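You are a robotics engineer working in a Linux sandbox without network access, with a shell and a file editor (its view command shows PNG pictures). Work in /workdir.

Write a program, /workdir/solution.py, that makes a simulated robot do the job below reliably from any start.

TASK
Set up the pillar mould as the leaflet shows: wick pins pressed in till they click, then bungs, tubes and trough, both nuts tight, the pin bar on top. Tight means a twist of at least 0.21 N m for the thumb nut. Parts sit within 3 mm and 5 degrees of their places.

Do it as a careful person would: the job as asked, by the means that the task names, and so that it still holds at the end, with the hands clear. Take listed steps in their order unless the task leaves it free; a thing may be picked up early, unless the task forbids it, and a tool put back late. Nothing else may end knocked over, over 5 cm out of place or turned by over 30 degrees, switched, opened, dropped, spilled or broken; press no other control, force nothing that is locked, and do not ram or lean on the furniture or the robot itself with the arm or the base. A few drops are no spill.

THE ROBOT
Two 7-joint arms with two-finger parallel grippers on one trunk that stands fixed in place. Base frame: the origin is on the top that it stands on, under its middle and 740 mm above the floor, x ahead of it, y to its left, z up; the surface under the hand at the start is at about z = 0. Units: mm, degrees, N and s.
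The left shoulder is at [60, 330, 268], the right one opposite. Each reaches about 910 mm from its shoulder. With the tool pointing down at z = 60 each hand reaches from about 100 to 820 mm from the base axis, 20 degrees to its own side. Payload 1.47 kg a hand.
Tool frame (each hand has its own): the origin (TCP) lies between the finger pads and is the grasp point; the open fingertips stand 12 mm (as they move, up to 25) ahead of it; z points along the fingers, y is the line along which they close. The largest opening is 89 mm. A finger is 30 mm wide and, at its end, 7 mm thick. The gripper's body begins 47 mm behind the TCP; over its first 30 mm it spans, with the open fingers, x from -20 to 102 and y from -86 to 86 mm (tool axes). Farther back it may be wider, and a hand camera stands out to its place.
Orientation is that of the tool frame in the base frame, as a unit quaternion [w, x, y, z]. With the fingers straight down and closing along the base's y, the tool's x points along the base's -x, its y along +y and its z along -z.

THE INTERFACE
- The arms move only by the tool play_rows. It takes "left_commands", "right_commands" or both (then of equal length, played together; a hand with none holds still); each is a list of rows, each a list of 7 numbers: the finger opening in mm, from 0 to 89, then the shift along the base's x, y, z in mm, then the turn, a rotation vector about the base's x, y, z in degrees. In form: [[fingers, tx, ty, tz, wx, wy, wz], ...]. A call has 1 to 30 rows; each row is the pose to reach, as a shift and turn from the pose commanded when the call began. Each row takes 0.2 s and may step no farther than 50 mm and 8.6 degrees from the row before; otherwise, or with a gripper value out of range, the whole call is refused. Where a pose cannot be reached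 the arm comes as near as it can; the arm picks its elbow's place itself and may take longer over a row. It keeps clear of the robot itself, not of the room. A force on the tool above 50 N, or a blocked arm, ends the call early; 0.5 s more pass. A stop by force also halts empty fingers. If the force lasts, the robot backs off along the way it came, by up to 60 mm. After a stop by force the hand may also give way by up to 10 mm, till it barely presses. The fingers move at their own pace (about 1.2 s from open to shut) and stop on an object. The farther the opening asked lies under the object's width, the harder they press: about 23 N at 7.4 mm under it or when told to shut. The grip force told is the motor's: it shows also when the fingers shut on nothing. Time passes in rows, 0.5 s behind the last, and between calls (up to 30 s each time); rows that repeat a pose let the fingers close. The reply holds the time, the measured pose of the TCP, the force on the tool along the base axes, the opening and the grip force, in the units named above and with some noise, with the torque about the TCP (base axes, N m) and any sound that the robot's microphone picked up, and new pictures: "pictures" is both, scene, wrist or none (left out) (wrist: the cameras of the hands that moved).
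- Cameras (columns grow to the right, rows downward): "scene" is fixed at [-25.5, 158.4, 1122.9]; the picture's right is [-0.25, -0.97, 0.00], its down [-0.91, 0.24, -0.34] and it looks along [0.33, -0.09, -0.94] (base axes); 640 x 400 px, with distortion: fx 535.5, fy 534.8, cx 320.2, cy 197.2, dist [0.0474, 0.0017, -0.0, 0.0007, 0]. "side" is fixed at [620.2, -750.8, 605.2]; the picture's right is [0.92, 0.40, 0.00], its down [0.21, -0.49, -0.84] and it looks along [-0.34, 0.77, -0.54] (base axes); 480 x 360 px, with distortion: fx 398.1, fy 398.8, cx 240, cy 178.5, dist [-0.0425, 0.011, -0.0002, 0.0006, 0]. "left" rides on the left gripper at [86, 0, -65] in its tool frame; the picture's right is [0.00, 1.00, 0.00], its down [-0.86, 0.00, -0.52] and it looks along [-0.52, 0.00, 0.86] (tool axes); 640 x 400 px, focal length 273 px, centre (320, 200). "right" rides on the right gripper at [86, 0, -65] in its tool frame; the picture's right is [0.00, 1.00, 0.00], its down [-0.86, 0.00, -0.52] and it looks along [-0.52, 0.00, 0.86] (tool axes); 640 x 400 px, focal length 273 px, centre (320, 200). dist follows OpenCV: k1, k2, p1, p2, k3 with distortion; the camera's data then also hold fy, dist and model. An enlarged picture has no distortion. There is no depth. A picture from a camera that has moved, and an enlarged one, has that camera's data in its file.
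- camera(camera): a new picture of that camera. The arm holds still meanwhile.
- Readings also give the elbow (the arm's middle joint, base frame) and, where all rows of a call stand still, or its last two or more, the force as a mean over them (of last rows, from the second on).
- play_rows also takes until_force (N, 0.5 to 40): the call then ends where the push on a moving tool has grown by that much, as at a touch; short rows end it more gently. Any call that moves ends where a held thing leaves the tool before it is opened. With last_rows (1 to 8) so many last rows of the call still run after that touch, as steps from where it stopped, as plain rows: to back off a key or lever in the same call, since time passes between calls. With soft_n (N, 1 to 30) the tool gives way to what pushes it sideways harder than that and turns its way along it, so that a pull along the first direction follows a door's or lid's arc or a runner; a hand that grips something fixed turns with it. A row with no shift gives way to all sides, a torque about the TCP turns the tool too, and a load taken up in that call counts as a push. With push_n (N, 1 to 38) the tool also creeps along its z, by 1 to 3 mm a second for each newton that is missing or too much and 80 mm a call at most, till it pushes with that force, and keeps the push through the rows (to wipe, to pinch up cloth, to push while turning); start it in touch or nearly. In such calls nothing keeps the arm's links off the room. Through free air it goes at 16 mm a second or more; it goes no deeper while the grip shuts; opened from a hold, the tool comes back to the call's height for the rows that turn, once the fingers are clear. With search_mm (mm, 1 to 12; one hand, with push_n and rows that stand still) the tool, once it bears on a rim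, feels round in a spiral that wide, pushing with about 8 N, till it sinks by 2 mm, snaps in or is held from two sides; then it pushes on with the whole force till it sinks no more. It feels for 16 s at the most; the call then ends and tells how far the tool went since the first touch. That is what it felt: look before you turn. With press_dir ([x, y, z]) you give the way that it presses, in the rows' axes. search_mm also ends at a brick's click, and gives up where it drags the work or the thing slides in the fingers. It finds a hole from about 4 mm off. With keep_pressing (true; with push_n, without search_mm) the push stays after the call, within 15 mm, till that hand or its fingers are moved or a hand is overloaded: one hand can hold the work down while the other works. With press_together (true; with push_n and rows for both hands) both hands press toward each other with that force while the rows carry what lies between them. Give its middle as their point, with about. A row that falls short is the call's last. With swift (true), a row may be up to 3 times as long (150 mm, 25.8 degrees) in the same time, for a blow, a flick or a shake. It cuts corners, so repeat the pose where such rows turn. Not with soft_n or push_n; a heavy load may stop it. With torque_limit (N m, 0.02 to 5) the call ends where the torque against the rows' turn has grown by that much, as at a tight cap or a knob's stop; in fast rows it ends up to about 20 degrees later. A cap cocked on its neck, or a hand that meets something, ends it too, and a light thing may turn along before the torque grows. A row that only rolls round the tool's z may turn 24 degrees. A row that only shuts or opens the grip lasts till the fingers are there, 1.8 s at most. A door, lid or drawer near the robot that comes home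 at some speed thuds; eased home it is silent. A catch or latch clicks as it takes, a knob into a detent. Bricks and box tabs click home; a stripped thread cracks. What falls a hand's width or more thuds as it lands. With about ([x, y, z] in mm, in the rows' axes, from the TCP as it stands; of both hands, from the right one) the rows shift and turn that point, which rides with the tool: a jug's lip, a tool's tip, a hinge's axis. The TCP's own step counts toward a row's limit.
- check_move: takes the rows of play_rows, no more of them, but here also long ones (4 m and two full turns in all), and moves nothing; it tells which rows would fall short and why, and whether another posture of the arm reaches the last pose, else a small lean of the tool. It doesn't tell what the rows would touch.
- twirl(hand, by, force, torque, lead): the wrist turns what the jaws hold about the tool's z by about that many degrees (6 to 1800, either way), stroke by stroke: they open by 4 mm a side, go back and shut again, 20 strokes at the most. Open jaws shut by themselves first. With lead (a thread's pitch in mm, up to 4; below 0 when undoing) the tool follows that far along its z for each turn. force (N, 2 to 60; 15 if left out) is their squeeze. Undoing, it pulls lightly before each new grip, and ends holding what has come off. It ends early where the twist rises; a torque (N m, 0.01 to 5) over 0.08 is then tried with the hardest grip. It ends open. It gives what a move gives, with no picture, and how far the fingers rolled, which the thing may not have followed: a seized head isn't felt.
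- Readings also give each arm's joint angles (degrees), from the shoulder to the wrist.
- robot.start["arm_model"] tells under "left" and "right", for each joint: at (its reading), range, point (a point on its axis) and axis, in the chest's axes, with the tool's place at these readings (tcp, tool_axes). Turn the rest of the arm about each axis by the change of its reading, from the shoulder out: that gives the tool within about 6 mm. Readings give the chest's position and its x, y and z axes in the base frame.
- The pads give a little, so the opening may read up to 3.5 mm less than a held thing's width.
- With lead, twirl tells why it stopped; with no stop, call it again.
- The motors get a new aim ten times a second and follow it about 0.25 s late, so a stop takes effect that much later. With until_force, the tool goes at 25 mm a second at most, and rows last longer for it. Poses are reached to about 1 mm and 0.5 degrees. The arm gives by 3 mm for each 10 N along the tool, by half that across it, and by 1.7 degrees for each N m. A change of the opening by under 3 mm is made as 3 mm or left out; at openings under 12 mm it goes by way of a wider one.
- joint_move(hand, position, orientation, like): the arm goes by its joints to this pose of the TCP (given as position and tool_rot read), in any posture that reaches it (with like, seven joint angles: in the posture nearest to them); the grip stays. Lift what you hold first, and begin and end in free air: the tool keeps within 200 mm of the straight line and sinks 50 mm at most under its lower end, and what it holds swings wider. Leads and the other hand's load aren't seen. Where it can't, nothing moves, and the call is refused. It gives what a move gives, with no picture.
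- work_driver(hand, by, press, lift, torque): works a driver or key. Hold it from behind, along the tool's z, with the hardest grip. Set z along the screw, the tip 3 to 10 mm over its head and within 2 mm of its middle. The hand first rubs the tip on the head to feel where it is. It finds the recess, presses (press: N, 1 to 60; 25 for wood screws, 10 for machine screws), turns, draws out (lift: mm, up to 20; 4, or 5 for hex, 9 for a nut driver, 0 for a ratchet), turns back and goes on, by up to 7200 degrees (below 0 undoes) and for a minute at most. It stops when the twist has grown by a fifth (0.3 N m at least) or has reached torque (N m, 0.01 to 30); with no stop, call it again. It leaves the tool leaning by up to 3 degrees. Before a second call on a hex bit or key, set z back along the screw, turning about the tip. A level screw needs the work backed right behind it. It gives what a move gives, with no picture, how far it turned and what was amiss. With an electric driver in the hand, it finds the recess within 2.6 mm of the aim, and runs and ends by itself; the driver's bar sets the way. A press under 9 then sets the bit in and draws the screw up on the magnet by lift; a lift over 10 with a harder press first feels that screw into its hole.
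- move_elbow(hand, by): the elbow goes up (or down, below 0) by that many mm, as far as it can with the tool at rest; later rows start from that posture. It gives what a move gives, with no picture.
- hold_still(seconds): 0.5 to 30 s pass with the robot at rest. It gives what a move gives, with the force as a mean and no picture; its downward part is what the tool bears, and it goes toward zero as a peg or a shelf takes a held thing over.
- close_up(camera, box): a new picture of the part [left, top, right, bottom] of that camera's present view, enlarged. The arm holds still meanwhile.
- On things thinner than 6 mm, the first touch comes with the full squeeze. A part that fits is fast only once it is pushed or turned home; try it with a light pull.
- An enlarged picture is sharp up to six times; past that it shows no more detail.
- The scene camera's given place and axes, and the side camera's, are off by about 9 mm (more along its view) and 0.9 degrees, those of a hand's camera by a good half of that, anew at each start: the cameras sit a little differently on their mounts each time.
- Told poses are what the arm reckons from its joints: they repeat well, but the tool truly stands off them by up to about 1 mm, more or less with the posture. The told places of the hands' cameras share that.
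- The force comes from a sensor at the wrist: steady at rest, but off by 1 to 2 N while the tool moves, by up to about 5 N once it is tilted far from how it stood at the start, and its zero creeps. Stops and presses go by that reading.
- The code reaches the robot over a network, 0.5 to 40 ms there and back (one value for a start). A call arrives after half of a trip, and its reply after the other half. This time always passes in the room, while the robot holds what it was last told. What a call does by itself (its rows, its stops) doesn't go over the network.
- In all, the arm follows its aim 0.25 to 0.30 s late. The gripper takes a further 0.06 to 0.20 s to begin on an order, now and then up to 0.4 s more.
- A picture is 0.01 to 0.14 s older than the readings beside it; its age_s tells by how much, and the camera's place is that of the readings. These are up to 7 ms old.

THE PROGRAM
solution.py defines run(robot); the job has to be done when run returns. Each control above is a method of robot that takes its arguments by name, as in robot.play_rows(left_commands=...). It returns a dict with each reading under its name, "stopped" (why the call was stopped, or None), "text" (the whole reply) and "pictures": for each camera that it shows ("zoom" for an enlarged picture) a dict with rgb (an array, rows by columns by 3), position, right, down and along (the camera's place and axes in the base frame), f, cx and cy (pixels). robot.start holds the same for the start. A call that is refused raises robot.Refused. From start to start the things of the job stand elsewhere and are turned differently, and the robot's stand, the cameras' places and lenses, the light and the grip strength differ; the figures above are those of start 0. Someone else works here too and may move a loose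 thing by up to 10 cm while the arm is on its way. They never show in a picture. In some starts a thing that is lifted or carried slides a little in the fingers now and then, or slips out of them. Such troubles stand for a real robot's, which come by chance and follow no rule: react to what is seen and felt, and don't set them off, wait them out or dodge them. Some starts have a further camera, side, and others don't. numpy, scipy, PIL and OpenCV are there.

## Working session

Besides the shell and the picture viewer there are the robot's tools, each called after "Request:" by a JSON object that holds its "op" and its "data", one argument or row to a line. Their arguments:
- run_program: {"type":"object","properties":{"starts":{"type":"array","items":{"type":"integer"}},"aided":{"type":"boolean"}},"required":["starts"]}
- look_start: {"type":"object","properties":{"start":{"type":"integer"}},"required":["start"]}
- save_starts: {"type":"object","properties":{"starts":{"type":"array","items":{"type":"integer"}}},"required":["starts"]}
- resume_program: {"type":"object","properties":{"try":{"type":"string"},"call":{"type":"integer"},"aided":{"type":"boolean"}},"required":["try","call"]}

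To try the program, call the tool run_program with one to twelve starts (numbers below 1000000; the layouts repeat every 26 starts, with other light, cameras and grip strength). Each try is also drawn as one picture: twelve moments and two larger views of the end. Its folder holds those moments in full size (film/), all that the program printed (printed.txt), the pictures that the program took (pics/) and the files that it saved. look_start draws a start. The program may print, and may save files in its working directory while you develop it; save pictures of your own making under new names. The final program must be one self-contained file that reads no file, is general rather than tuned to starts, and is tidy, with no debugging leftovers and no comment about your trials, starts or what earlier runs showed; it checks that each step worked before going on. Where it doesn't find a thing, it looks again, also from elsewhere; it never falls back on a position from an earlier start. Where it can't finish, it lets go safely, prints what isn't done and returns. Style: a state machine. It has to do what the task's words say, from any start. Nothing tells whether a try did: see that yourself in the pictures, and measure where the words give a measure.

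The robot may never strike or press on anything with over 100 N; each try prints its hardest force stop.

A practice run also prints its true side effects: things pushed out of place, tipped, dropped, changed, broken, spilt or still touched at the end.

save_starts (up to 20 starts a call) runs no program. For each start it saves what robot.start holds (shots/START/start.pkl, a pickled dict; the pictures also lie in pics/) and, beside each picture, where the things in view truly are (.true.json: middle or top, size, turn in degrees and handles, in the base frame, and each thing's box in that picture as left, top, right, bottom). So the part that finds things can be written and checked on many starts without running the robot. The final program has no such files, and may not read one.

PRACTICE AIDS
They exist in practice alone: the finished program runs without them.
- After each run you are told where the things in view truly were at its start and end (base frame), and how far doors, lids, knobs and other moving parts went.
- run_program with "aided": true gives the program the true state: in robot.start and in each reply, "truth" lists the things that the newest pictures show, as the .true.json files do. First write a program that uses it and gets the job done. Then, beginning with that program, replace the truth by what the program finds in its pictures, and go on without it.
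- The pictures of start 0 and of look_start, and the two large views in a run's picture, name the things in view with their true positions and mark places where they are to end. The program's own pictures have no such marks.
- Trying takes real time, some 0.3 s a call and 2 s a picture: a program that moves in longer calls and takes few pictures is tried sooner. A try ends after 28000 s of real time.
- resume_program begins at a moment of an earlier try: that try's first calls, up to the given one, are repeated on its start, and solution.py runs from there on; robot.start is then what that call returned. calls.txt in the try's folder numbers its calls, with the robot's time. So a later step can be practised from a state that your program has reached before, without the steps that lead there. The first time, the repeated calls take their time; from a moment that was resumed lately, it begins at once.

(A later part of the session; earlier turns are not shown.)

```bash
cd /workdir && cat src/e_room.py src/e_upright.py
```

```text
# ---------------------------------------------------------------- the room and the plans

def hand_boxes(opening):
    """The gripper as boxes in the tool frame that run back from it: least and most x, most y, and most z."""
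    inner, reach = opening / 2, finger_reach(opening)
    corner, behind = (np.interp(opening, [0, 28, 62, 89], values) for values in ([56, 65, 78, 87], [40, 44, 56, 68]))
    return np.array([
        [-16, 16, inner + 8, reach], [-16, 16, inner + 13, reach - 9], [-16, 16, inner + 18, reach - 38],  # fingers
        [-8, 8, (inner + 18 + corner) / 2, (reach - behind) / 2 - 12], [-8, 8, corner, 8 - behind],        # their links
        [-22, 22, 50, -47], [-38, 38, 52, -90], [-56, 0, 17, -80], [-48, 48, 48, -150],                    # the body
        [75, 108, 22, -63], [0, 108, 15, -98]]).T                                                          # the camera


HAND_CORNERS = np.array([(x, y, front) for low_x, high_x, half_y, front in (*hand_boxes(70).T, (75, 108, 22, -120))
                         for x in (low_x, high_x) for y in (-half_y, half_y)])


def hand_clearance(points, place, tool, opening):
    """How far these points stay from the gripper at this pose, and from its way there."""
    low_x, high_x, half_y, front = hand_boxes(opening)
    x, y, z = ((points - place) @ tool).T[..., None]
    beyond = np.stack([np.maximum(low_x - x, x - high_x), np.abs(y) - half_y, z - front])
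    return float((np.linalg.norm(np.maximum(beyond, 0), axis=0) + np.minimum(beyond.max(0), 0)).min(initial=99))


def hand_depths(tool, opening):
    """How far the fingertips, and the rest of the gripper, reach under the TCP."""
    low_x, high_x, _, front = hand_boxes(opening)
    depths = -front * tool[2, 2] - np.minimum(low_x * tool[2, 0], high_x * tool[2, 0])
    return depths[0], depths[3:].max()


def grasp_path(thing, tool):
    """The TCP's places on its way to grip a thing: at carrying height, just over it, and at the grip."""
    kind = thing.kind
    grip = thing.point(z=kind.tip) - tool @ [-19 * tool[2, 0], 0, finger_reach(kind.gap)]
    over = grip + max(30, kind.height - kind.tip + 14) * UP
    return over + tool[:, 2] * max(CARRY_HEIGHT - over[2], 0) / tool[2, 2], over, grip


def load_clearance(points, thing, tool):
    """How far these points stay from a thing that is drawn away along a leaning tool."""
    high, over, grip = grasp_path(thing, tool)
    points = points[:, None] - (np.linspace(over, high, 16) - grip)
    beside, under = np.maximum(thing.outline_distance(points), 0), np.minimum(points[..., 2] - thing.centre[2], 0)
    return float(np.hypot(beside, under).min(initial=99))


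class Room:
    """What is known of the table: the mould, the loose things, the leaflet and the wall."""

    def __init__(self, hands):
        self.hands, self.base, self.block, self.leaflet = hands, None, None, None
        self.edge, self.loose, self.fitted = COLUMNS[0, 1] + 170, [], set()

    def seated(self, kind, slot, foot=None):
        return Thing(self.base.point(slot, kind.seat if foot is None else foot), self.base.yaw, kind)

    def ahead(self, kind):
        """The room as it will be when this kind's turn comes."""
        room, earlier = copy(self), ORDER[:ORDER.index(kind)]
        room.fitted = {(other, slot) for other in earlier for slot in other.slots}
        room.loose = [thing for thing in self.loose if thing.kind not in earlier]
        return room

    def standing(self):
        """Everything on the table but the leaflet."""
        mould = [self.seated(kind, slot) for kind, slots in ((POST, STUDS), (SOCKET, SOCKETS)) for slot in slots]
        return [thing for thing in (self.base, self.block, *mould, *(self.seated(*part) for part in self.fitted), *self.loose) if thing]

    def missing(self, kind):
        """How many things of this kind are neither on the mould nor known to lie anywhere."""
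        return len(kind.slots) - sum(thing.kind is kind for thing in self.standing())

    def knows(self, kind, middle):
        return any(other.kind is kind and apart(other.middle(), middle) < 15 for other in self.standing())

    def obstacles(self, thing, known_as=None, within=230):
        """Points on all that stands near this thing, but for itself and what it is threaded on."""
        points = [other.surface() for other in self.standing() if other is not known_as and (
            other.kind.long or isinstance(thing, Fallen) or apart(other.centre, thing.centre) > max(thing.kind.width / 2 - 2, 3))]
        ring = heading(np.arange(0, 360, 12.0))
        for z in np.arange(10, 350, 20.0):
            points += [at(column, z) + (54 if 20 < z < 190 else 66) * ring for column in COLUMNS]
            points.append(z * UP + (52 if z < 120 else 30) * ring)
        if self.leaflet:
            along, z = (grid.reshape(-1, 1) for grid in np.meshgrid(np.linspace(-220, 220, 45), np.linspace(0, 235, 24)))
            points.append(self.leaflet.point(along, z, LEAFLET.width / 2 - 0.65 * z))
        points = np.vstack(points)
        return points[thing.outline_distance(points) < within]

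    def arm_is_clear(self, hand, joints, spare=12):
        """Whether the arm at these angles keeps off the walls, the mast and the other arm's resting place."""
        points, axes, tcp, tool = hand.chain.forward(joints)
        housings = np.vstack([points[[3, 5]] + 85 * np.abs(axes[[3, 5]]), tcp - 290 * tool[:, 2]]) + 50
        extremes = np.vstack([housings, tcp + HAND_CORNERS @ tool.T])[:, :2]
        line = np.vstack([np.linspace(points[3], points[5], 5), points[6], tcp - 70 * tool[:, 2]])
        other = COLUMNS[(1 + hand.side) // 2]
        return ((extremes + spare < [BACK_WALL, self.edge + WALL_GAP]).all()
                and np.hypot(line[:, 0], line[:, 1]).min() > 105 and np.hypot(*(line - other)[:, :2].T).min() > 245)

    def wrist_is_clear(self, hand, place, tool, obstacles):
        """Whether the wrist and forearm of a leaning hand keep off the table and these points."""
        points, axes, _, _ = hand.chain.forward(hand.posture(place, tool))
        balls = np.vstack([np.linspace(points[5], points[3], 6), points[5] + np.outer([-50, 50], axes[5]), place - 250 * tool[:, 2]])
        return min(balls[:, 2].min(), np.linalg.norm(obstacles[:, None] - balls, axis=-1).min(initial=99)) > 66

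    def admits(self, hand, place, tool, spare=12):
        joints = hand.posture(place, tool)
        return joints is not None and abs(joints[6]) < 162 and joints[3] > 38 and self.arm_is_clear(hand, joints, spare)

    def staging(self, hand, place, tool):
        """The nearest place from which the arm can swing freely, or None."""
        outward = hand.azimuth(place)
        shifts = [(length * (1 + abs(np.sin(np.radians(way)))), length * heading(outward + way))
                  for length in range(30, 300, 30) for way in range(0, 360, 30)]
        for _, shift in [(0, 0)] + sorted(shifts, key=lambda one: one[0]):
            spot = place + shift
            if (spot[0] > 150 and min(apart(spot, column) for column in COLUMNS) > 265
                    and apart(spot, hand.shoulder) < 620
                    and all(self.admits(hand, place + share * shift, tool) for share in (1, 0.7, 0.5, 0.3)[:1 + 3 * np.any(shift)])):
                return spot
        return None

    def outlook(self, hand, outward, radius=380.0, lean=-15.0):
        """A pose high over the table, turned outward by this much or as nearly as the room allows."""
        for angle in sorted(range(-80, 75, 5), key=lambda angle: abs(angle - outward)):
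            angle *= hand.side
            place, tool = at(hand.shoulder + radius * heading(angle), 380), attitude(angle + 180, lean)
            if self.admits(hand, place, tool):
                break
        return place, tool


@dataclass
class Plan:
    """Which hand takes which thing, how its tool stands at both ends, and how much room that leaves."""
    hand: Hand
    thing: Thing
    lean: float
    yaw: float
    end_yaw: float
    room: float
    spot: Thing = None      # where the thing is set down on the way; None where it goes to the mould

    @property
    def end_lean(self):
        return self.lean


@dataclass
class Rescue(Plan):
    """A plan for a fallen thing, which the hand grips low down and tips toward upright."""
    grip: np.ndarray = None
    opening: float = 0.0
    tipping: float = 0.0
    drop: np.ndarray = None     # the TCP's place when the thing or a finger meets the table

    @property
    def end_lean(self):
        return self.lean + self.tipping


class Planner:
    """Chooses grips that keep the hand clear of everything, and a stop on the way where one is needed."""
    LEAST, FAIR, AMPLE = 2.0, 6.0, 14.0
    LEANS = (0.0, -15.0, 15.0, -30.0, 30.0, 40.0)

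    LOWEST = {PIN: -2.0, BUNG: 72.0}    # how low the foot of a held part is taken, where that is not its seat

    def __init__(self, room, refused):
        self.room, self.refused = room, refused

    def was_refused(self, hand, thing, lean, yaw):
        return any(hand is who and lean == how and apart(thing.middle(), where) < 15 and abs(wrap(yaw - way)) < 25
                   for who, how, where, way in self.refused)

    def stance(self, hand, thing, lean, yaws, points):
        """The roomiest of these yaws at which the hand reaches the thing, as (room, yaw), or None."""
        if not 70 < apart(thing.centre, hand.shoulder) < 740:
            return None
        ranked = []
        for yaw in yaws:
            if not self.was_refused(hand, thing, lean, yaw):
                tool = attitude(yaw, lean)
                room = min(self.AMPLE, hand_clearance(points, grasp_path(thing, tool)[2], tool, thing.kind.opening),
                           load_clearance(points, thing, tool) if lean and thing in self.room.loose else 99)
                ranked.append((room - 0.02 * abs(wrap(yaw - hand.azimuth(thing.centre) - 180)), room, yaw))
        for _, room, yaw in sorted(ranked, reverse=True):
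            tool = attitude(yaw, lean)
            high, _, grip = grasp_path(thing, tool)
            if (room >= self.LEAST and all(self.room.admits(hand, place, tool) for place in (grip, high, (grip + high) / 2))
                    and self.room.staging(hand, high, tool) is not None):
                return room, yaw
        return None

    def vantages(self, place):
        """A hand, and three of its poses from which it sees this place from well apart."""
        best = (0.0, None, ())
        for hand in sorted(self.room.hands, key=lambda hand: abs(apart(place, hand.shoulder) - 330)):
            poses = []
            for yaw, back in product(hand.azimuth(place) + 180 + np.arange(-140, 141, 20), (110, 200, 20)):
                spot, tool = at(place - back * heading(yaw), CARRY_HEIGHT), attitude(yaw)
                eye = spot + tool @ CAMERA_AT
                if (min(apart(point, column) for point in np.linspace(place, eye, 12) for column in COLUMNS) > 65
                        and min(apart(spot, column) for column in COLUMNS) > 200 and np.hypot(*spot[:2]) > 150
                        and self.room.admits(hand, spot, tool) and self.room.staging(hand, spot, tool) is not None):
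                    poses.append((spot, tool, eye, abs(back - 110) + 0.1 * abs(apart(spot, hand.shoulder) - 380)))
            for trio in combinations(poses, 3):
                spread = min(250, *(apart(a[2], b[2]) for a, b in combinations(trio, 2))) - 0.2 * sum(one[3] for one in trio)
                best = max(best, (spread, hand, [one[:2] for one in trio]), key=lambda choice: choice[0])
            if best[0] > 190:
                break
        return best[1:]

    def on_mould(self, thing):
        """A plan to grip a thing that is on the mould."""
        ways = (0, 180) if thing.kind.long else (30, -30, 150, -150)
        for hand in sorted(self.room.hands, key=lambda hand: abs(apart(thing.centre, hand.shoulder) - 380)):
            stance = self.stance(hand, thing, 0.0, [thing.yaw + way for way in ways], np.zeros((0, 3)))
            if stance:
                return Plan(hand, thing, 0.0, stance[1], stance[1], stance[0])
        raise Stuck("the mould is out of reach")

    def leans(self, kind):
        return self.LEANS[:3] if kind.long else self.LEANS

    def pick_yaws(self, thing):
        if thing.kind is PIN:
            return [thing.yaw + way for way in range(0, 360, 15) if abs(wrap(way, 180)) > 20]
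        return [thing.yaw, thing.yaw + 180] if thing.kind.long else list(range(0, 360, 15))

    def direct(self, thing, slot, known_as=None):
        """The best plan that takes the thing straight to its place on the mould, or None."""
        kind, plans = thing.kind, []
        target = self.room.seated(kind, slot, self.LOWEST.get(kind))
        here = self.room.obstacles(thing, known_as or thing)
        there = self.room.obstacles(target) if not kind.long else np.zeros((0, 3))
        ways = (0, 180) if kind.long else (30, -30, 150, -150) if kind is not NUT else (60, -60, 120, -120)
        for lean in self.leans(kind) if kind is PIN or kind.long else (0.0,):
            for hand in self.room.hands:
                pick = self.stance(hand, thing, lean, self.pick_yaws(thing), here)
                fit = pick and self.stance(hand, target, lean, [target.yaw + way for way in ways], there)
                if fit:
                    plans.append(Plan(hand, thing, lean, pick[1], fit[1], pick[0]))
            if any(plan.room >= self.FAIR for plan in plans):
                break
        return max(plans, default=None, key=lambda plan: plan.room - 0.02 * max(
            apart(place, plan.hand.shoulder) for place in (thing.centre, target.centre)))

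    def spots(self, thing, margin=20):
        """Free places on the table for this thing to stand, the nearest first."""
        base = self.room.base
        spots = [Thing(base.point(along, 0, across), base.yaw, thing.kind)
                 for along in range(-450, 451, 25) for across in range(-240, 241, 15)]
        fallen = [other for other in self.room.loose if isinstance(other, Fallen) and other is not thing]
        for spot in sorted(spots, key=lambda spot: apart(spot.centre, thing.middle())):
            if (130 < spot.centre[0] < 540 and min(apart(spot.centre, column) for column in COLUMNS) > 250
                    and spot.surface()[:, 1].max() < self.room.edge - 60 - margin
                    and all(spot.outline_distance(other.surface()).min() > 80 for other in fallen)
                    and spot.outline_distance(self.room.obstacles(spot, thing)).min(initial=99) > margin):
                yield spot

    def landings(self, hand, thing, lean):
        """Free places where this hand can stand the thing, each with the tool's yaw there."""
        for spot in self.spots(thing):
            drop = self.stance(hand, spot, lean, self.pick_yaws(spot), self.room.obstacles(spot, thing))
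            if drop and drop[0] >= self.FAIR:
                yield spot, drop[1]

    def relay(self, thing, slot, least):
        """A plan that sets the thing down where it can be taken to the mould when its turn comes, or None."""
        here = self.room.obstacles(thing, thing)
        later = Planner(self.room.ahead(thing.kind), self.refused) if thing.kind.long else self
        for lean in self.leans(thing.kind):
            for hand in sorted(self.room.hands, key=lambda hand: apart(thing.centre, hand.shoulder)):
                pick = self.stance(hand, thing, lean, self.pick_yaws(thing), here)
                for spot, yaw in self.landings(hand, thing, lean) if pick and pick[0] >= least else ():
                    onward = later.direct(spot, slot, thing)
                    if onward and onward.room >= self.FAIR + 4:
                        return Plan(hand, thing, lean, pick[1], yaw, pick[0], spot)
        return None

    def make_room(self, kind):
        """A plan that moves a long thing which the growing mould would put out of reach, or None."""
        for thing in self.room.loose:
            if thing.kind.long and ORDER.index(thing.kind) > ORDER.index(kind):
                plan = Planner(self.room.ahead(thing.kind), self.refused).direct(thing, 0.0)
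                if not plan or plan.room < self.FAIR:
                    plan = self.relay(thing, 0.0, self.FAIR if kind in (PIN, BUNG) else self.LEAST)
                    if plan:
                        return plan
        return None

    def plan(self, kind, slot):
        """The best way to bring a thing of this kind to this place on the mould, or None."""
        target = self.room.seated(kind, slot)
        things = sorted((thing for thing in self.room.loose if thing.kind is kind and not isinstance(thing, Fallen)),
                        key=lambda thing: apart(thing.centre, target.centre))
        best = None
        for thing in things:
            plan = self.direct(thing, slot)
            if plan and (not best or plan.room - abs(plan.lean) > best.room - abs(best.lean)):
                best = plan
            if best and best.room >= self.AMPLE and not best.lean:
                break
        if kind is PIN or best and best.room >= self.FAIR:
            return best
        leasts = (self.FAIR,) if best else (self.FAIR, self.LEAST)
        return next(filter(None, (self.relay(thing, slot, least) for least in leasts for thing in things)), best)



class Rescuer(Planner):
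    """Plans for things that have fallen: stand them up, or first lay them where there is room for that."""
    STATIONS = {PIN: (105, 118, 90, 67, 40), BUNG: (3,), TUBE: (62, 45, 75, 25), NUT: (18,)}    # where along it a part is gripped
    SINKS = {PIN: (2.0,), BUNG: (13, 8, 3, -1.5), TUBE: (13, 8, 3, -2), NUT: (12, 8, 2, -2)}    # how far the fingertips go under that
    TIPPINGS = {PIN: (0,), BUNG: (12, 28), TUBE: (0,), NUT: (0, 10)}                            # how far from upright it may be left

    def turns(self, thing):
        """Ways to hold and tip the thing, as (cost, yaw, lean, tipping)."""
        tilt, kind = thing.tilt(), thing.kind
        across = [(thing.yaw, 1), (thing.yaw + 180, -1)]
        every = [(yaw, way) for yaw in range(0, 360, 20) for way in (1, -1)]
        amounts = [(0, 85), (4, 70)] if tilt > 135 else [(short / 4, max(tilt - short, 0)) for short in self.TIPPINGS[kind]]
        for lean in (35, 25, 15, 0, -15, -30, -45, -55):
            for (yaw, way), (cost, amount) in product(every if tilt > 160 else across, amounts):
                end = lean + way * amount
                if kind is PIN and abs(lean) <= 30 and -80 < end < 70:
                    yield cost + abs(lean - 20 * -way) / 4, yaw, lean, way * amount
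                elif kind is not PIN and -66 < end < 60:
                    yield cost + max(abs(lean + 8), abs(end + 8)) / 5 - 9, yaw, lean, way * amount
            for yaw, way in every[::2] if kind in BORES else across:
                yield 25 + abs(lean) / 4 + 0.1 * abs(wrap(yaw - thing.yaw, 180)) * (tilt < 160), yaw, lean, 0.0

    def grips(self, thing):
        """Plans without a hand or an end for every grip that clears the things round it, the best first."""
        kind, points, ranked = thing.kind, self.room.obstacles(thing, thing, 180), []
        slides = (0, -7, 7) if kind in BORES else (0,)
        for side in (thing, thing.end_for_end()) if kind is TUBE else (thing,):
            for cost, yaw, lean, tipping in self.turns(side):
                tool = attitude(yaw, lean)
                for station, sink, play, slide in product(self.STATIONS[kind], self.SINKS[kind], (14, 8), slides):
                    point, opening = side.point(z=station), kind.width + play
                    sink = min(sink, point[2] - 1.5 * (kind is not PIN))
                    inset = sink / (abs(tool[2, 0]) - tool[2, 2])
                    pad = np.array([np.sign(lean) * (15 - inset), 0, -inset]) + slide * heading(yaw) @ tool
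                    grip = point - tool @ (pad + [0, 0, finger_reach(kind.width)])
                    firm = kind is PIN or abs(pad[0]) < 12.5 and pad[2] < -3 or not (lean or tipping)
                    balanced = station >= {PIN: 85, TUBE: 40}.get(kind, 0) or not tipping
                    if firm and balanced and grip[2] - hand_depths(tool, opening)[1] > 8:
                        room = min(hand_clearance(points[points[:, 2] > point[2] - sink - 0.5], grip, tool, opening), 10)
                        worth = cost - room + (14 - play + self.SINKS[kind][0] - sink + abs(slide)) / 2
                        worth += abs(station - (self.STATIONS[kind][0] if tipping else kind.height / 2)) / 8
                        if room >= 0.5 and (grip + HAND_CORNERS @ tool.T)[:, 1].max() < self.room.edge + WALL_GAP - 2:
                            ranked.append((worth, Rescue(None, side, lean, yaw, 0.0, room, None, grip, opening, tipping)))
        return [plan for _, plan in sorted(ranked, key=lambda one: one[0])]

    def allows(self, hand, place, tool, points):
        """Whether the hand can come straight down to this pose."""
        high = at(place, CARRY_HEIGHT)
        return (all(self.room.admits(hand, spot, tool, 2) for spot in (place, high))
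                and self.room.wrist_is_clear(hand, place, tool, points) and self.room.staging(hand, high, tool) is not None)

    def moved(self, plan, tool):
        """The held thing with the TCP at the origin and the tool turned to this attitude."""
        spin = tool @ attitude(plan.yaw, plan.lean).T
        return Fallen(spin @ (plan.thing.centre - plan.grip), bearing(spin @ plan.thing.axis), plan.thing.kind, spin @ plan.thing.axis)

    def into_socket(self, plan, slot):
        target = self.room.seated(PIN, slot)
        points = self.room.obstacles(target, None, 400)
        for way in (90, -90, 60, -60, 120, -120, 35, -35, 145, -145):
            tool = attitude(target.yaw + way, plan.end_lean)
            place = target.centre - self.moved(plan, tool).centre
            if (place[2] - hand_depths(tool, PIN.opening)[1] > 10 and hand_clearance(points, place, tool, PIN.opening) > self.FAIR
                    and self.allows(plan.hand, place, tool, points)):
                return replace(plan, end_yaw=target.yaw + way)
        return None

    def onto_table(self, plan, known_as):
        hand, kind = plan.hand, plan.thing.kind
        within_reach = (spot for spot in self.spots(known_as, 75 if kind is PIN else 50) if 200 < apart(spot.centre, hand.shoulder) < 560)
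        for spot in islice(within_reach, 0, 60, 3):
            points, outward = self.room.obstacles(spot, known_as, 400), hand.azimuth(spot.centre)
            aligned = outward + 180 if plan.tipping else outward + plan.yaw - plan.thing.yaw
            for yaw in aligned + np.array([0, 35, -35, 70, -70]):
                tool = attitude(yaw, plan.end_lean)
                held, (tips, body) = self.moved(plan, tool), hand_depths(tool, plan.opening)
                drop = at(spot.centre - held.middle(), max(tips, -held.surface()[:, 2].min()))
                if (drop[2] - body > 6 and hand_clearance(points, drop, tool, plan.opening) > self.FAIR
                        and self.allows(hand, drop, tool, points)):
                    return replace(plan, end_yaw=yaw, spot=spot, drop=drop)
        return None

    def rescue(self, thing, slot):
        """The best plan for this fallen thing, or None."""
        points, failed = self.room.obstacles(thing, thing, 400), Counter()
        hands = sorted(self.room.hands, key=lambda hand: abs(apart(thing.middle(), hand.shoulder) - 380))
        for grip, hand in product(self.grips(thing), hands):
            attempt = hand, round(grip.yaw), grip.lean, grip.tipping
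            if failed[attempt] < 2 and apart(grip.grip, hand.shoulder) < 760 and not self.was_refused(hand, thing, grip.lean, grip.yaw):
                failed[attempt] += 1
                plan = replace(grip, hand=hand)
                if self.allows(hand, plan.grip, attitude(plan.yaw, plan.lean), points):
                    plan = self.into_socket(plan, slot) if thing.kind is PIN and plan.tipping else self.onto_table(plan, thing)
                    if plan:
                        return plan
        return None
```

```bash
cd /workdir && sed -n 1,330p src/f_job.py
```

```text
# ---------------------------------------------------------------- the job

NUDGES = sorted(((x, y, 0.0) for x in np.arange(-4.5, 4.6, 1.5) for y in (-1.5, 0.0, 1.5)), key=lambda one: np.hypot(one[0], 1.4 * one[1]))
LONG_NUDGES = sorted(((x, y, yaw) for x in (0.0, -1.5, 1.5) for y in (0.0, -1.5, 1.5) for yaw in (0.0, -0.6, 0.6)),
                     key=lambda one: np.linalg.norm(np.multiply(one, [1, 1, 2.4])))
PRESSES = ((7, 0, 0), (12, 0, 0), (15, 0, 0), (16, 0, -2), (16, 0, 2), (18, 0, 4), (18, 0, -4), (20, 0, -6), (20, 0, 0), (20, 0, 6),
           (22, 2, 0), (22, -2, 0))
FEEDS = {PIN: (19.5, 10, 3), BUNG: (134, 103, 2), TUBE: (19, 12, 6), TROUGH: (109, 101, 4), NUT: (126, 112, 3), BAR: (125, 118, 2.5)}


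class Job:
    """The state machine: each state is a method that returns the next one."""

    def __init__(self, robot):
        self.robot, self.sounds = robot, []
        self.left, self.right = self.hands = Hand(robot, "left", self.sounds), Hand(robot, "right", self.sounds)
        self.room = Room(self.hands)
        self.planner = Rescuer(self.room, [])
        self.hand = self.kind = self.slot = self.plan = self.hold = self.target = self.lost = None
        self.parked, self.sprung, self.tries = set(), set(), {}

    def run(self):
        state = self.survey
        while state:
            try:
                state = state()
            except Slipped:
                state = self.recover
            except Stuck as reason:
                print("Stopped:", reason)
                state = None
        self.withdraw()

    def count(self, step, most):
        """Counts the tries at a step, and gives up after too many."""
        self.tries[step] = self.tries.get(step, 0) + 1
        if self.tries[step] > most:
            raise Stuck(f"{step} did not work")

    def last_click(self):
        """What was last heard of a pin: "snap" as it goes home, "pop" as it springs out, or None."""
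        return next((sound for sound in reversed(self.sounds) if sound in ("snap", "pop")), None)

    # ------------------------------------------------------------ getting about

    def travel(self, hand, place, tool):
        """Takes the hand to a pose at carrying height or over it, with the other arm out of the way."""
        other = self.right if hand is self.left else self.left
        if other not in self.parked:
            self.park(other)
        self.parked.discard(hand)
        return self.go(hand, place, tool)

    def go(self, hand, place, tool):
        """Rises, draws out to where the arm can swing, swings, and goes in to the pose; False where it falls short."""
        self.leg(hand, hand.move, at(hand.aim, max(hand.aim[2], CARRY_HEIGHT)), hand.aim_tool)
        if apart(hand.aim, place) > 60 or np.linalg.norm(turn_of(tool @ hand.aim_tool.T)) > 20:
            here, there = self.room.staging(hand, hand.aim, hand.aim_tool), self.room.staging(hand, place, tool)
            if there is None:
                return False
            if here is not None:
                self.leg(hand, hand.move, here, hand.aim_tool)
            ways = np.linspace(hand.joints, hand.posture(there, tool), 10)[1:-1]
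            if not (all(self.room.arm_is_clear(hand, way) for way in ways) and self.leg(hand, hand.swing, there, tool)):
                angle = -20 * hand.side
                self.leg(hand, hand.swing, at(hand.shoulder + 330 * heading(angle), CARRY_HEIGHT + 20), attitude(angle + 180))
                if not self.leg(hand, hand.swing, there, tool):
                    return False
        return self.leg(hand, hand.move, place, tool)

    def leg(self, hand, move, place, tool):
        arrived = hand.is_at(place, tool) or move(place, tool)
        if not arrived and hand.stopped:
            self.count("keeping the arms clear", 2)
        return arrived

    def park(self, hand):
        self.go(hand, *self.room.outlook(hand, 70, lean=0))
        self.parked.add(hand)

    def withdraw(self):
        for hand in self.hands:
            try:
                if hand.loaded:
                    hand.loaded = False
                    hand.feel(at(hand.aim, 25), force=3)
                    hand.grip(self.kind.opening)
                if hand not in self.parked:
                    self.park(hand)
            except Stuck as reason:
                print("Stopped:", reason)
        missing = [f"{kind.name} at {slot:+.0f}" for kind in ORDER for slot in kind.slots if (kind, slot) not in self.room.fitted]
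        print("Not done: " + ", ".join(missing) if missing else "The mould is set up.")

    # ------------------------------------------------------------ looking

    def look_round(self, hand, angles):
        views = []
        for outward in angles:
            self.go(hand, *self.room.outlook(hand, outward, 330 if outward < -60 else 380))
            views.append(hand.look())
            if hand is self.left and not self.room.base:
                self.room.edge = max(self.room.edge, table_edge(views) - 12)
        hand.wood = np.median([view.wood[:2] for view in views], axis=0)
        for view in views:
            view.wood[:2] = hand.wood
        return views

    def overview(self):
        """Pictures of the whole table."""
        views = []
        for hand in self.hands:
            self.travel(hand, *self.room.outlook(hand, 70))
            views += self.look_round(hand, (70, 28, -15, -42, -75))
        return views

    def view_round(self, place, span):
        """Enlarged pictures of a place from three sides."""
        hand, poses = self.planner.vantages(place)
        return [hand.look(place, span) for pose in poses if self.travel(hand, *pose)]

    def calibrate(self, hand, earlier):
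        """Fits the camera's mount and the base's pose to the sockets, seen from five sides."""
        base, views = self.room.base, []
        middle = base.point(min(SOCKETS[1:-1], key=lambda along: apart(base.point(along), hand.shoulder)))
        for way, z, lean in ((180, 280, 0), (80, 175, 0), (180, 175, -25), (280, 175, 0), (240, 132, 0)):
            tool = attitude(hand.azimuth(middle) + way, lean)
            if not views:
                self.travel(hand, at(middle, z), tool)
            hand.move(at(middle, max(z, 175)), tool)
            if z >= 175 or hand.feel(at(middle, z)):
                views.append(hand.look(at(middle, BASE.marks.z), 0.46 * (z + 70)))
        hand.move(at(middle, CARRY_HEIGHT))
        for slack in (22, 3):
            sightings = [(view, [(along, view.project(centre)) for along, centre in find_marks(view, base, BASE.marks, slack)])
                         for view in views]
            if sum(bool(pixels) for _, pixels in sightings) < 3:
                raise Stuck("the base's sockets cannot be made out")
            hand.mount, base, misfit = adjust(sightings, base, hand.mount)
        if misfit > 1.0:
            raise Stuck("the views of the base's sockets disagree")
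        self.room.base = Thing(base.centre, base.yaw, BASE)
        for view in earlier:
            view.set_mount(hand.mount)

    def take_stock(self, views):
        """Notes where the loose things are that these views show."""
        room = self.room
        centre, half = np.array([300.0, room.edge - 625, 0.0]), (380, 640)
        if not room.leaflet:
            behind = Pose(room.base.centre + [170, 0, 0], 90.0)
            room.leaflet = next((pose for pose in search(LEAFLET, views, behind.centre, (65, 110)) if abs(pose.yaw - 90) < 15), behind)
        room.loose = [thing for thing in room.loose if thing.kind is PIN or isinstance(thing, Fallen) or thing.centre[2]]
        for kind in (TROUGH, BAR, BLOCK, TUBE, BUNG, NUT):
            wanted = 1 if kind is BLOCK else room.missing(kind)
            for pose in self.unclaimed(search(kind, views, centre, half), kind)[:wanted]:
                if kind is BLOCK and room.block:
                    self.shift(room.block, pose)
                elif kind is BLOCK:
                    room.block = Thing(pose.centre, pose.yaw, BLOCK)
                    room.loose += [Thing(pose.point(along, PIN_FOOT), pose.yaw, PIN) for along in BLOCK.marks.places]
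                else:
                    room.loose.append(Thing(pose.centre, pose.yaw, kind))

    def unclaimed(self, poses, kind, known_as=None):
        """Those of the poses that no other known thing accounts for."""
        others = [other for other in self.room.standing() if other is not known_as and (kind is not BLOCK or other.kind not in (PIN, BLOCK))]
        return [pose for pose in poses
                if all(other.outline_distance(pose.centre) > 6 or other.point(z=other.kind.height)[2] < pose.centre[2] + 6 for other in others)]

    def shift(self, thing, pose):
        """Takes a new pose for a thing; the block's pins go with it."""
        yaw = thing.yaw + wrap(pose.yaw - thing.yaw, 180)
        if thing is self.room.block:
            for pin in (other for other in self.room.loose if other.kind is PIN and not isinstance(other, Fallen)):
                along = (pin.centre - thing.centre) @ heading(thing.yaw)
                pin.centre, pin.yaw = Pose(pose.centre, yaw).point(along, PIN_FOOT), yaw
        thing.centre, thing.yaw = pose.centre, yaw

    def sight(self, thing):
        """Looks for the thing round its known place, and notes where it is; False where it doesn't show."""
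        view = self.hand.look(thing.point(z=thing.kind.height), 125 + thing.kind.length / 3)
        poses = self.unclaimed(search(thing.kind, [view], thing.centre, 115, 0.4), thing.kind, thing)
        for pose in poses:
            if apart(pose.centre, thing.centre) < 9 and abs(wrap(pose.yaw - thing.yaw, 180)) < 6:
                return True
        if poses:
            self.shift(thing, poses[0])
        return bool(poses)

    def gauge(self, pose, marks, near, slack):
        """The pose as its marks round the place near give it, or None."""
        span = 1.6 * marks.radius + slack + (8 if len(marks.places) == 1 else 50)
        return measure(self.hand.look(at(near, pose.centre[2] + marks.z), span), pose, marks, slack)

    def mould_marks(self):
        """The marks that show on the mould before the present part is on."""
        free = tuple(slot for slot in SOCKETS if (self.kind, slot) not in self.room.fitted or self.kind is PIN)
        if self.kind in (PIN, BUNG, TUBE):
            return replace(FLANGES if self.kind is TUBE else BASE.marks, places=free)
        if self.kind is TROUGH:
            return Marks(SOCKETS, TUBE.seat + TUBE.height, TUBE.marks.radius, dark)
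        return replace(TROUGH.marks, z=TROUGH.seat + TROUGH.marks.z, shade=dark)

    def check_base(self):
        """Measures where the base stands now."""
        base = self.room.base
        for _ in range(2):
            pose = self.gauge(base, self.mould_marks(), base.point(np.clip(self.slot, -100, 100)), 6)
            if pose:
                base.centre, base.yaw = pose.centre, pose.yaw
                return True
            for pose in search(BASE, [self.hand.look()], base.centre, 115, 0.3)[:1]:
                self.shift(base, pose)
        return False

    def leads(self, kind, place):
        """Places to look for a lost thing: where it was, where the whole table shows its like, and ever farther round."""
        yield place
        centre, half = np.array([300.0, self.room.edge - 615, 0.0]), (380, 640)
        poses = []
        if kind is not PIN:
            views = self.overview()
            for like in (kind, LYING_TUBE) if kind is TUBE else (kind,):
                poses += search(like, views, centre, half, 0.25)[:len(kind.slots) + 3]
        yield from sorted((pose.centre for pose in poses if not self.room.knows(kind, pose.centre)), key=lambda lead: apart(lead, place))
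        for radius, count in ((190, 6), (380, 10)):
            for lead in place + radius * heading(np.arange(count) * 360 / count):
                if (np.abs(lead - centre)[:2] < half).all():
                    yield lead

    def examine(self, kind, place):
        """The thing of this kind round the place that is not yet accounted for, as two rounds of pictures show it, or None."""
        for half in (130, 45):
            views = self.view_round(at(place, 12), 0.6 * half + 0.4 * max(kind.length, kind.height) + 20)
            things = [thing for thing in locate(kind, views, place, half) if not self.room.knows(kind, thing.middle())]
            if not things:
                return None
            place = things[0].middle()
        return things[0]

    def lose(self, kind, place):
        self.lost = kind, at(place, 0)
        return self.hunt

    def doubt(self, thing):
        """Forgets a thing that is not as it was taken to be, and sets out to find it again."""
        self.room.loose.remove(thing)
        return self.lose(thing.kind, thing.middle())

    # ------------------------------------------------------------ states

    def survey(self):
        seen = {self.right: self.look_round(self.right, (-15, 28, 70))}
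        self.parked.add(self.right)
        seen[self.left] = self.look_round(self.left, (-15, 28, 70, -42, -75))
        poses = search(BASE, sum(seen.values(), []), np.array([330.0, 0.0, 0.0]), (300, 600))
        if not poses:
            raise Stuck("the mould's base is not to be seen")
        self.room.base = Thing(poses[0].centre, poses[0].yaw, BASE)
        self.calibrate(self.left, seen[self.left])
        self.room.edge = table_edge(seen[self.left])
        self.park(self.left)
        self.parked.discard(self.right)
        seen[self.right] += self.look_round(self.right, (-42, -75))
        self.calibrate(self.right, seen[self.right])
        self.take_stock(sum(seen.values(), []))
        return self.choose

    def look_again(self):
        self.take_stock(self.overview())
        return self.lose(self.kind, self.room.base.centre) if self.room.missing(self.kind) else self.choose

    def hunt(self):
        """Finds a lost thing, and notes how it lies or that it has dropped into its place."""
        room, (kind, place) = self.room, self.lost
        thing = next(filter(None, (self.examine(kind, lead) for lead in self.leads(kind, place))), None)
        if thing:
            slot = min(kind.slots, key=lambda slot: apart(thing.middle(), room.base.point(slot)))
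            miss = thing.middle() - room.seated(kind, slot).middle()
            if kind not in (PIN, NUT) and not isinstance(thing, Fallen) and np.hypot(*miss[:2]) < 5 and (abs(miss[2]) < 3 or kind is BUNG):
                room.fitted.add((kind, slot))
            else:
                room.loose.append(thing)
        return self.choose

    def choose(self):
        room, planner = self.room, self.planner
        if self.sprung:
            return self.reseat
        todo = [(kind, slot) for kind in ORDER for slot in sorted(kind.slots, reverse=kind is TUBE)
                if (kind, slot) not in room.fitted]
        if not todo:
            return None
        self.kind, self.slot = todo[0]
        self.count(f"fitting the {self.kind.name} at {self.slot:+.0f}", 24)
        rescues = (planner.rescue(thing, self.slot) for thing in room.loose if isinstance(thing, Fallen))
        self.plan = next(filter(None, rescues), None) or planner.make_room(self.kind) or planner.plan(self.kind, self.slot)
        if not self.plan:
            self.count(f"finding a {self.kind.name} within reach for {self.slot:+.0f}", 2)
            return self.look_again
        self.hand, self.kind = self.plan.hand, self.plan.thing.kind
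        return self.take_up if isinstance(self.plan, Rescue) else self.approach

    def approach(self):
        plan, hand = self.plan, self.hand
        tool = attitude(plan.yaw, plan.lean)
        if not self.travel(hand, grasp_path(plan.thing, tool)[0], tool):
            return self.refuse()
        hand.grip(plan.thing.kind.opening)
        shown = self.room.block if self.kind is PIN else plan.thing
        before = shown.centre
        if not self.sight(shown):
            return self.look_again if self.kind is PIN else self.doubt(shown)
        if shown.centre is not before:
            return self.choose
        return self.grasp

    def refuse(self):
        """Drops a plan that the arm cannot follow."""
        self.planner.refused.append((self.hand, self.plan.lean, self.plan.thing.middle(), self.plan.yaw))
        return self.choose

    def grasp(self):
        plan, hand, kind, thing = self.plan, self.hand, self.kind, self.plan.thing
        tool = attitude(plan.yaw, plan.lean)
        high, over, grip = grasp_path(thing, tool)
        if not hand.reaches([high, over, grip], tool):
            return self.refuse()
        shown, empty = self.room.block if kind is PIN else thing, False
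```

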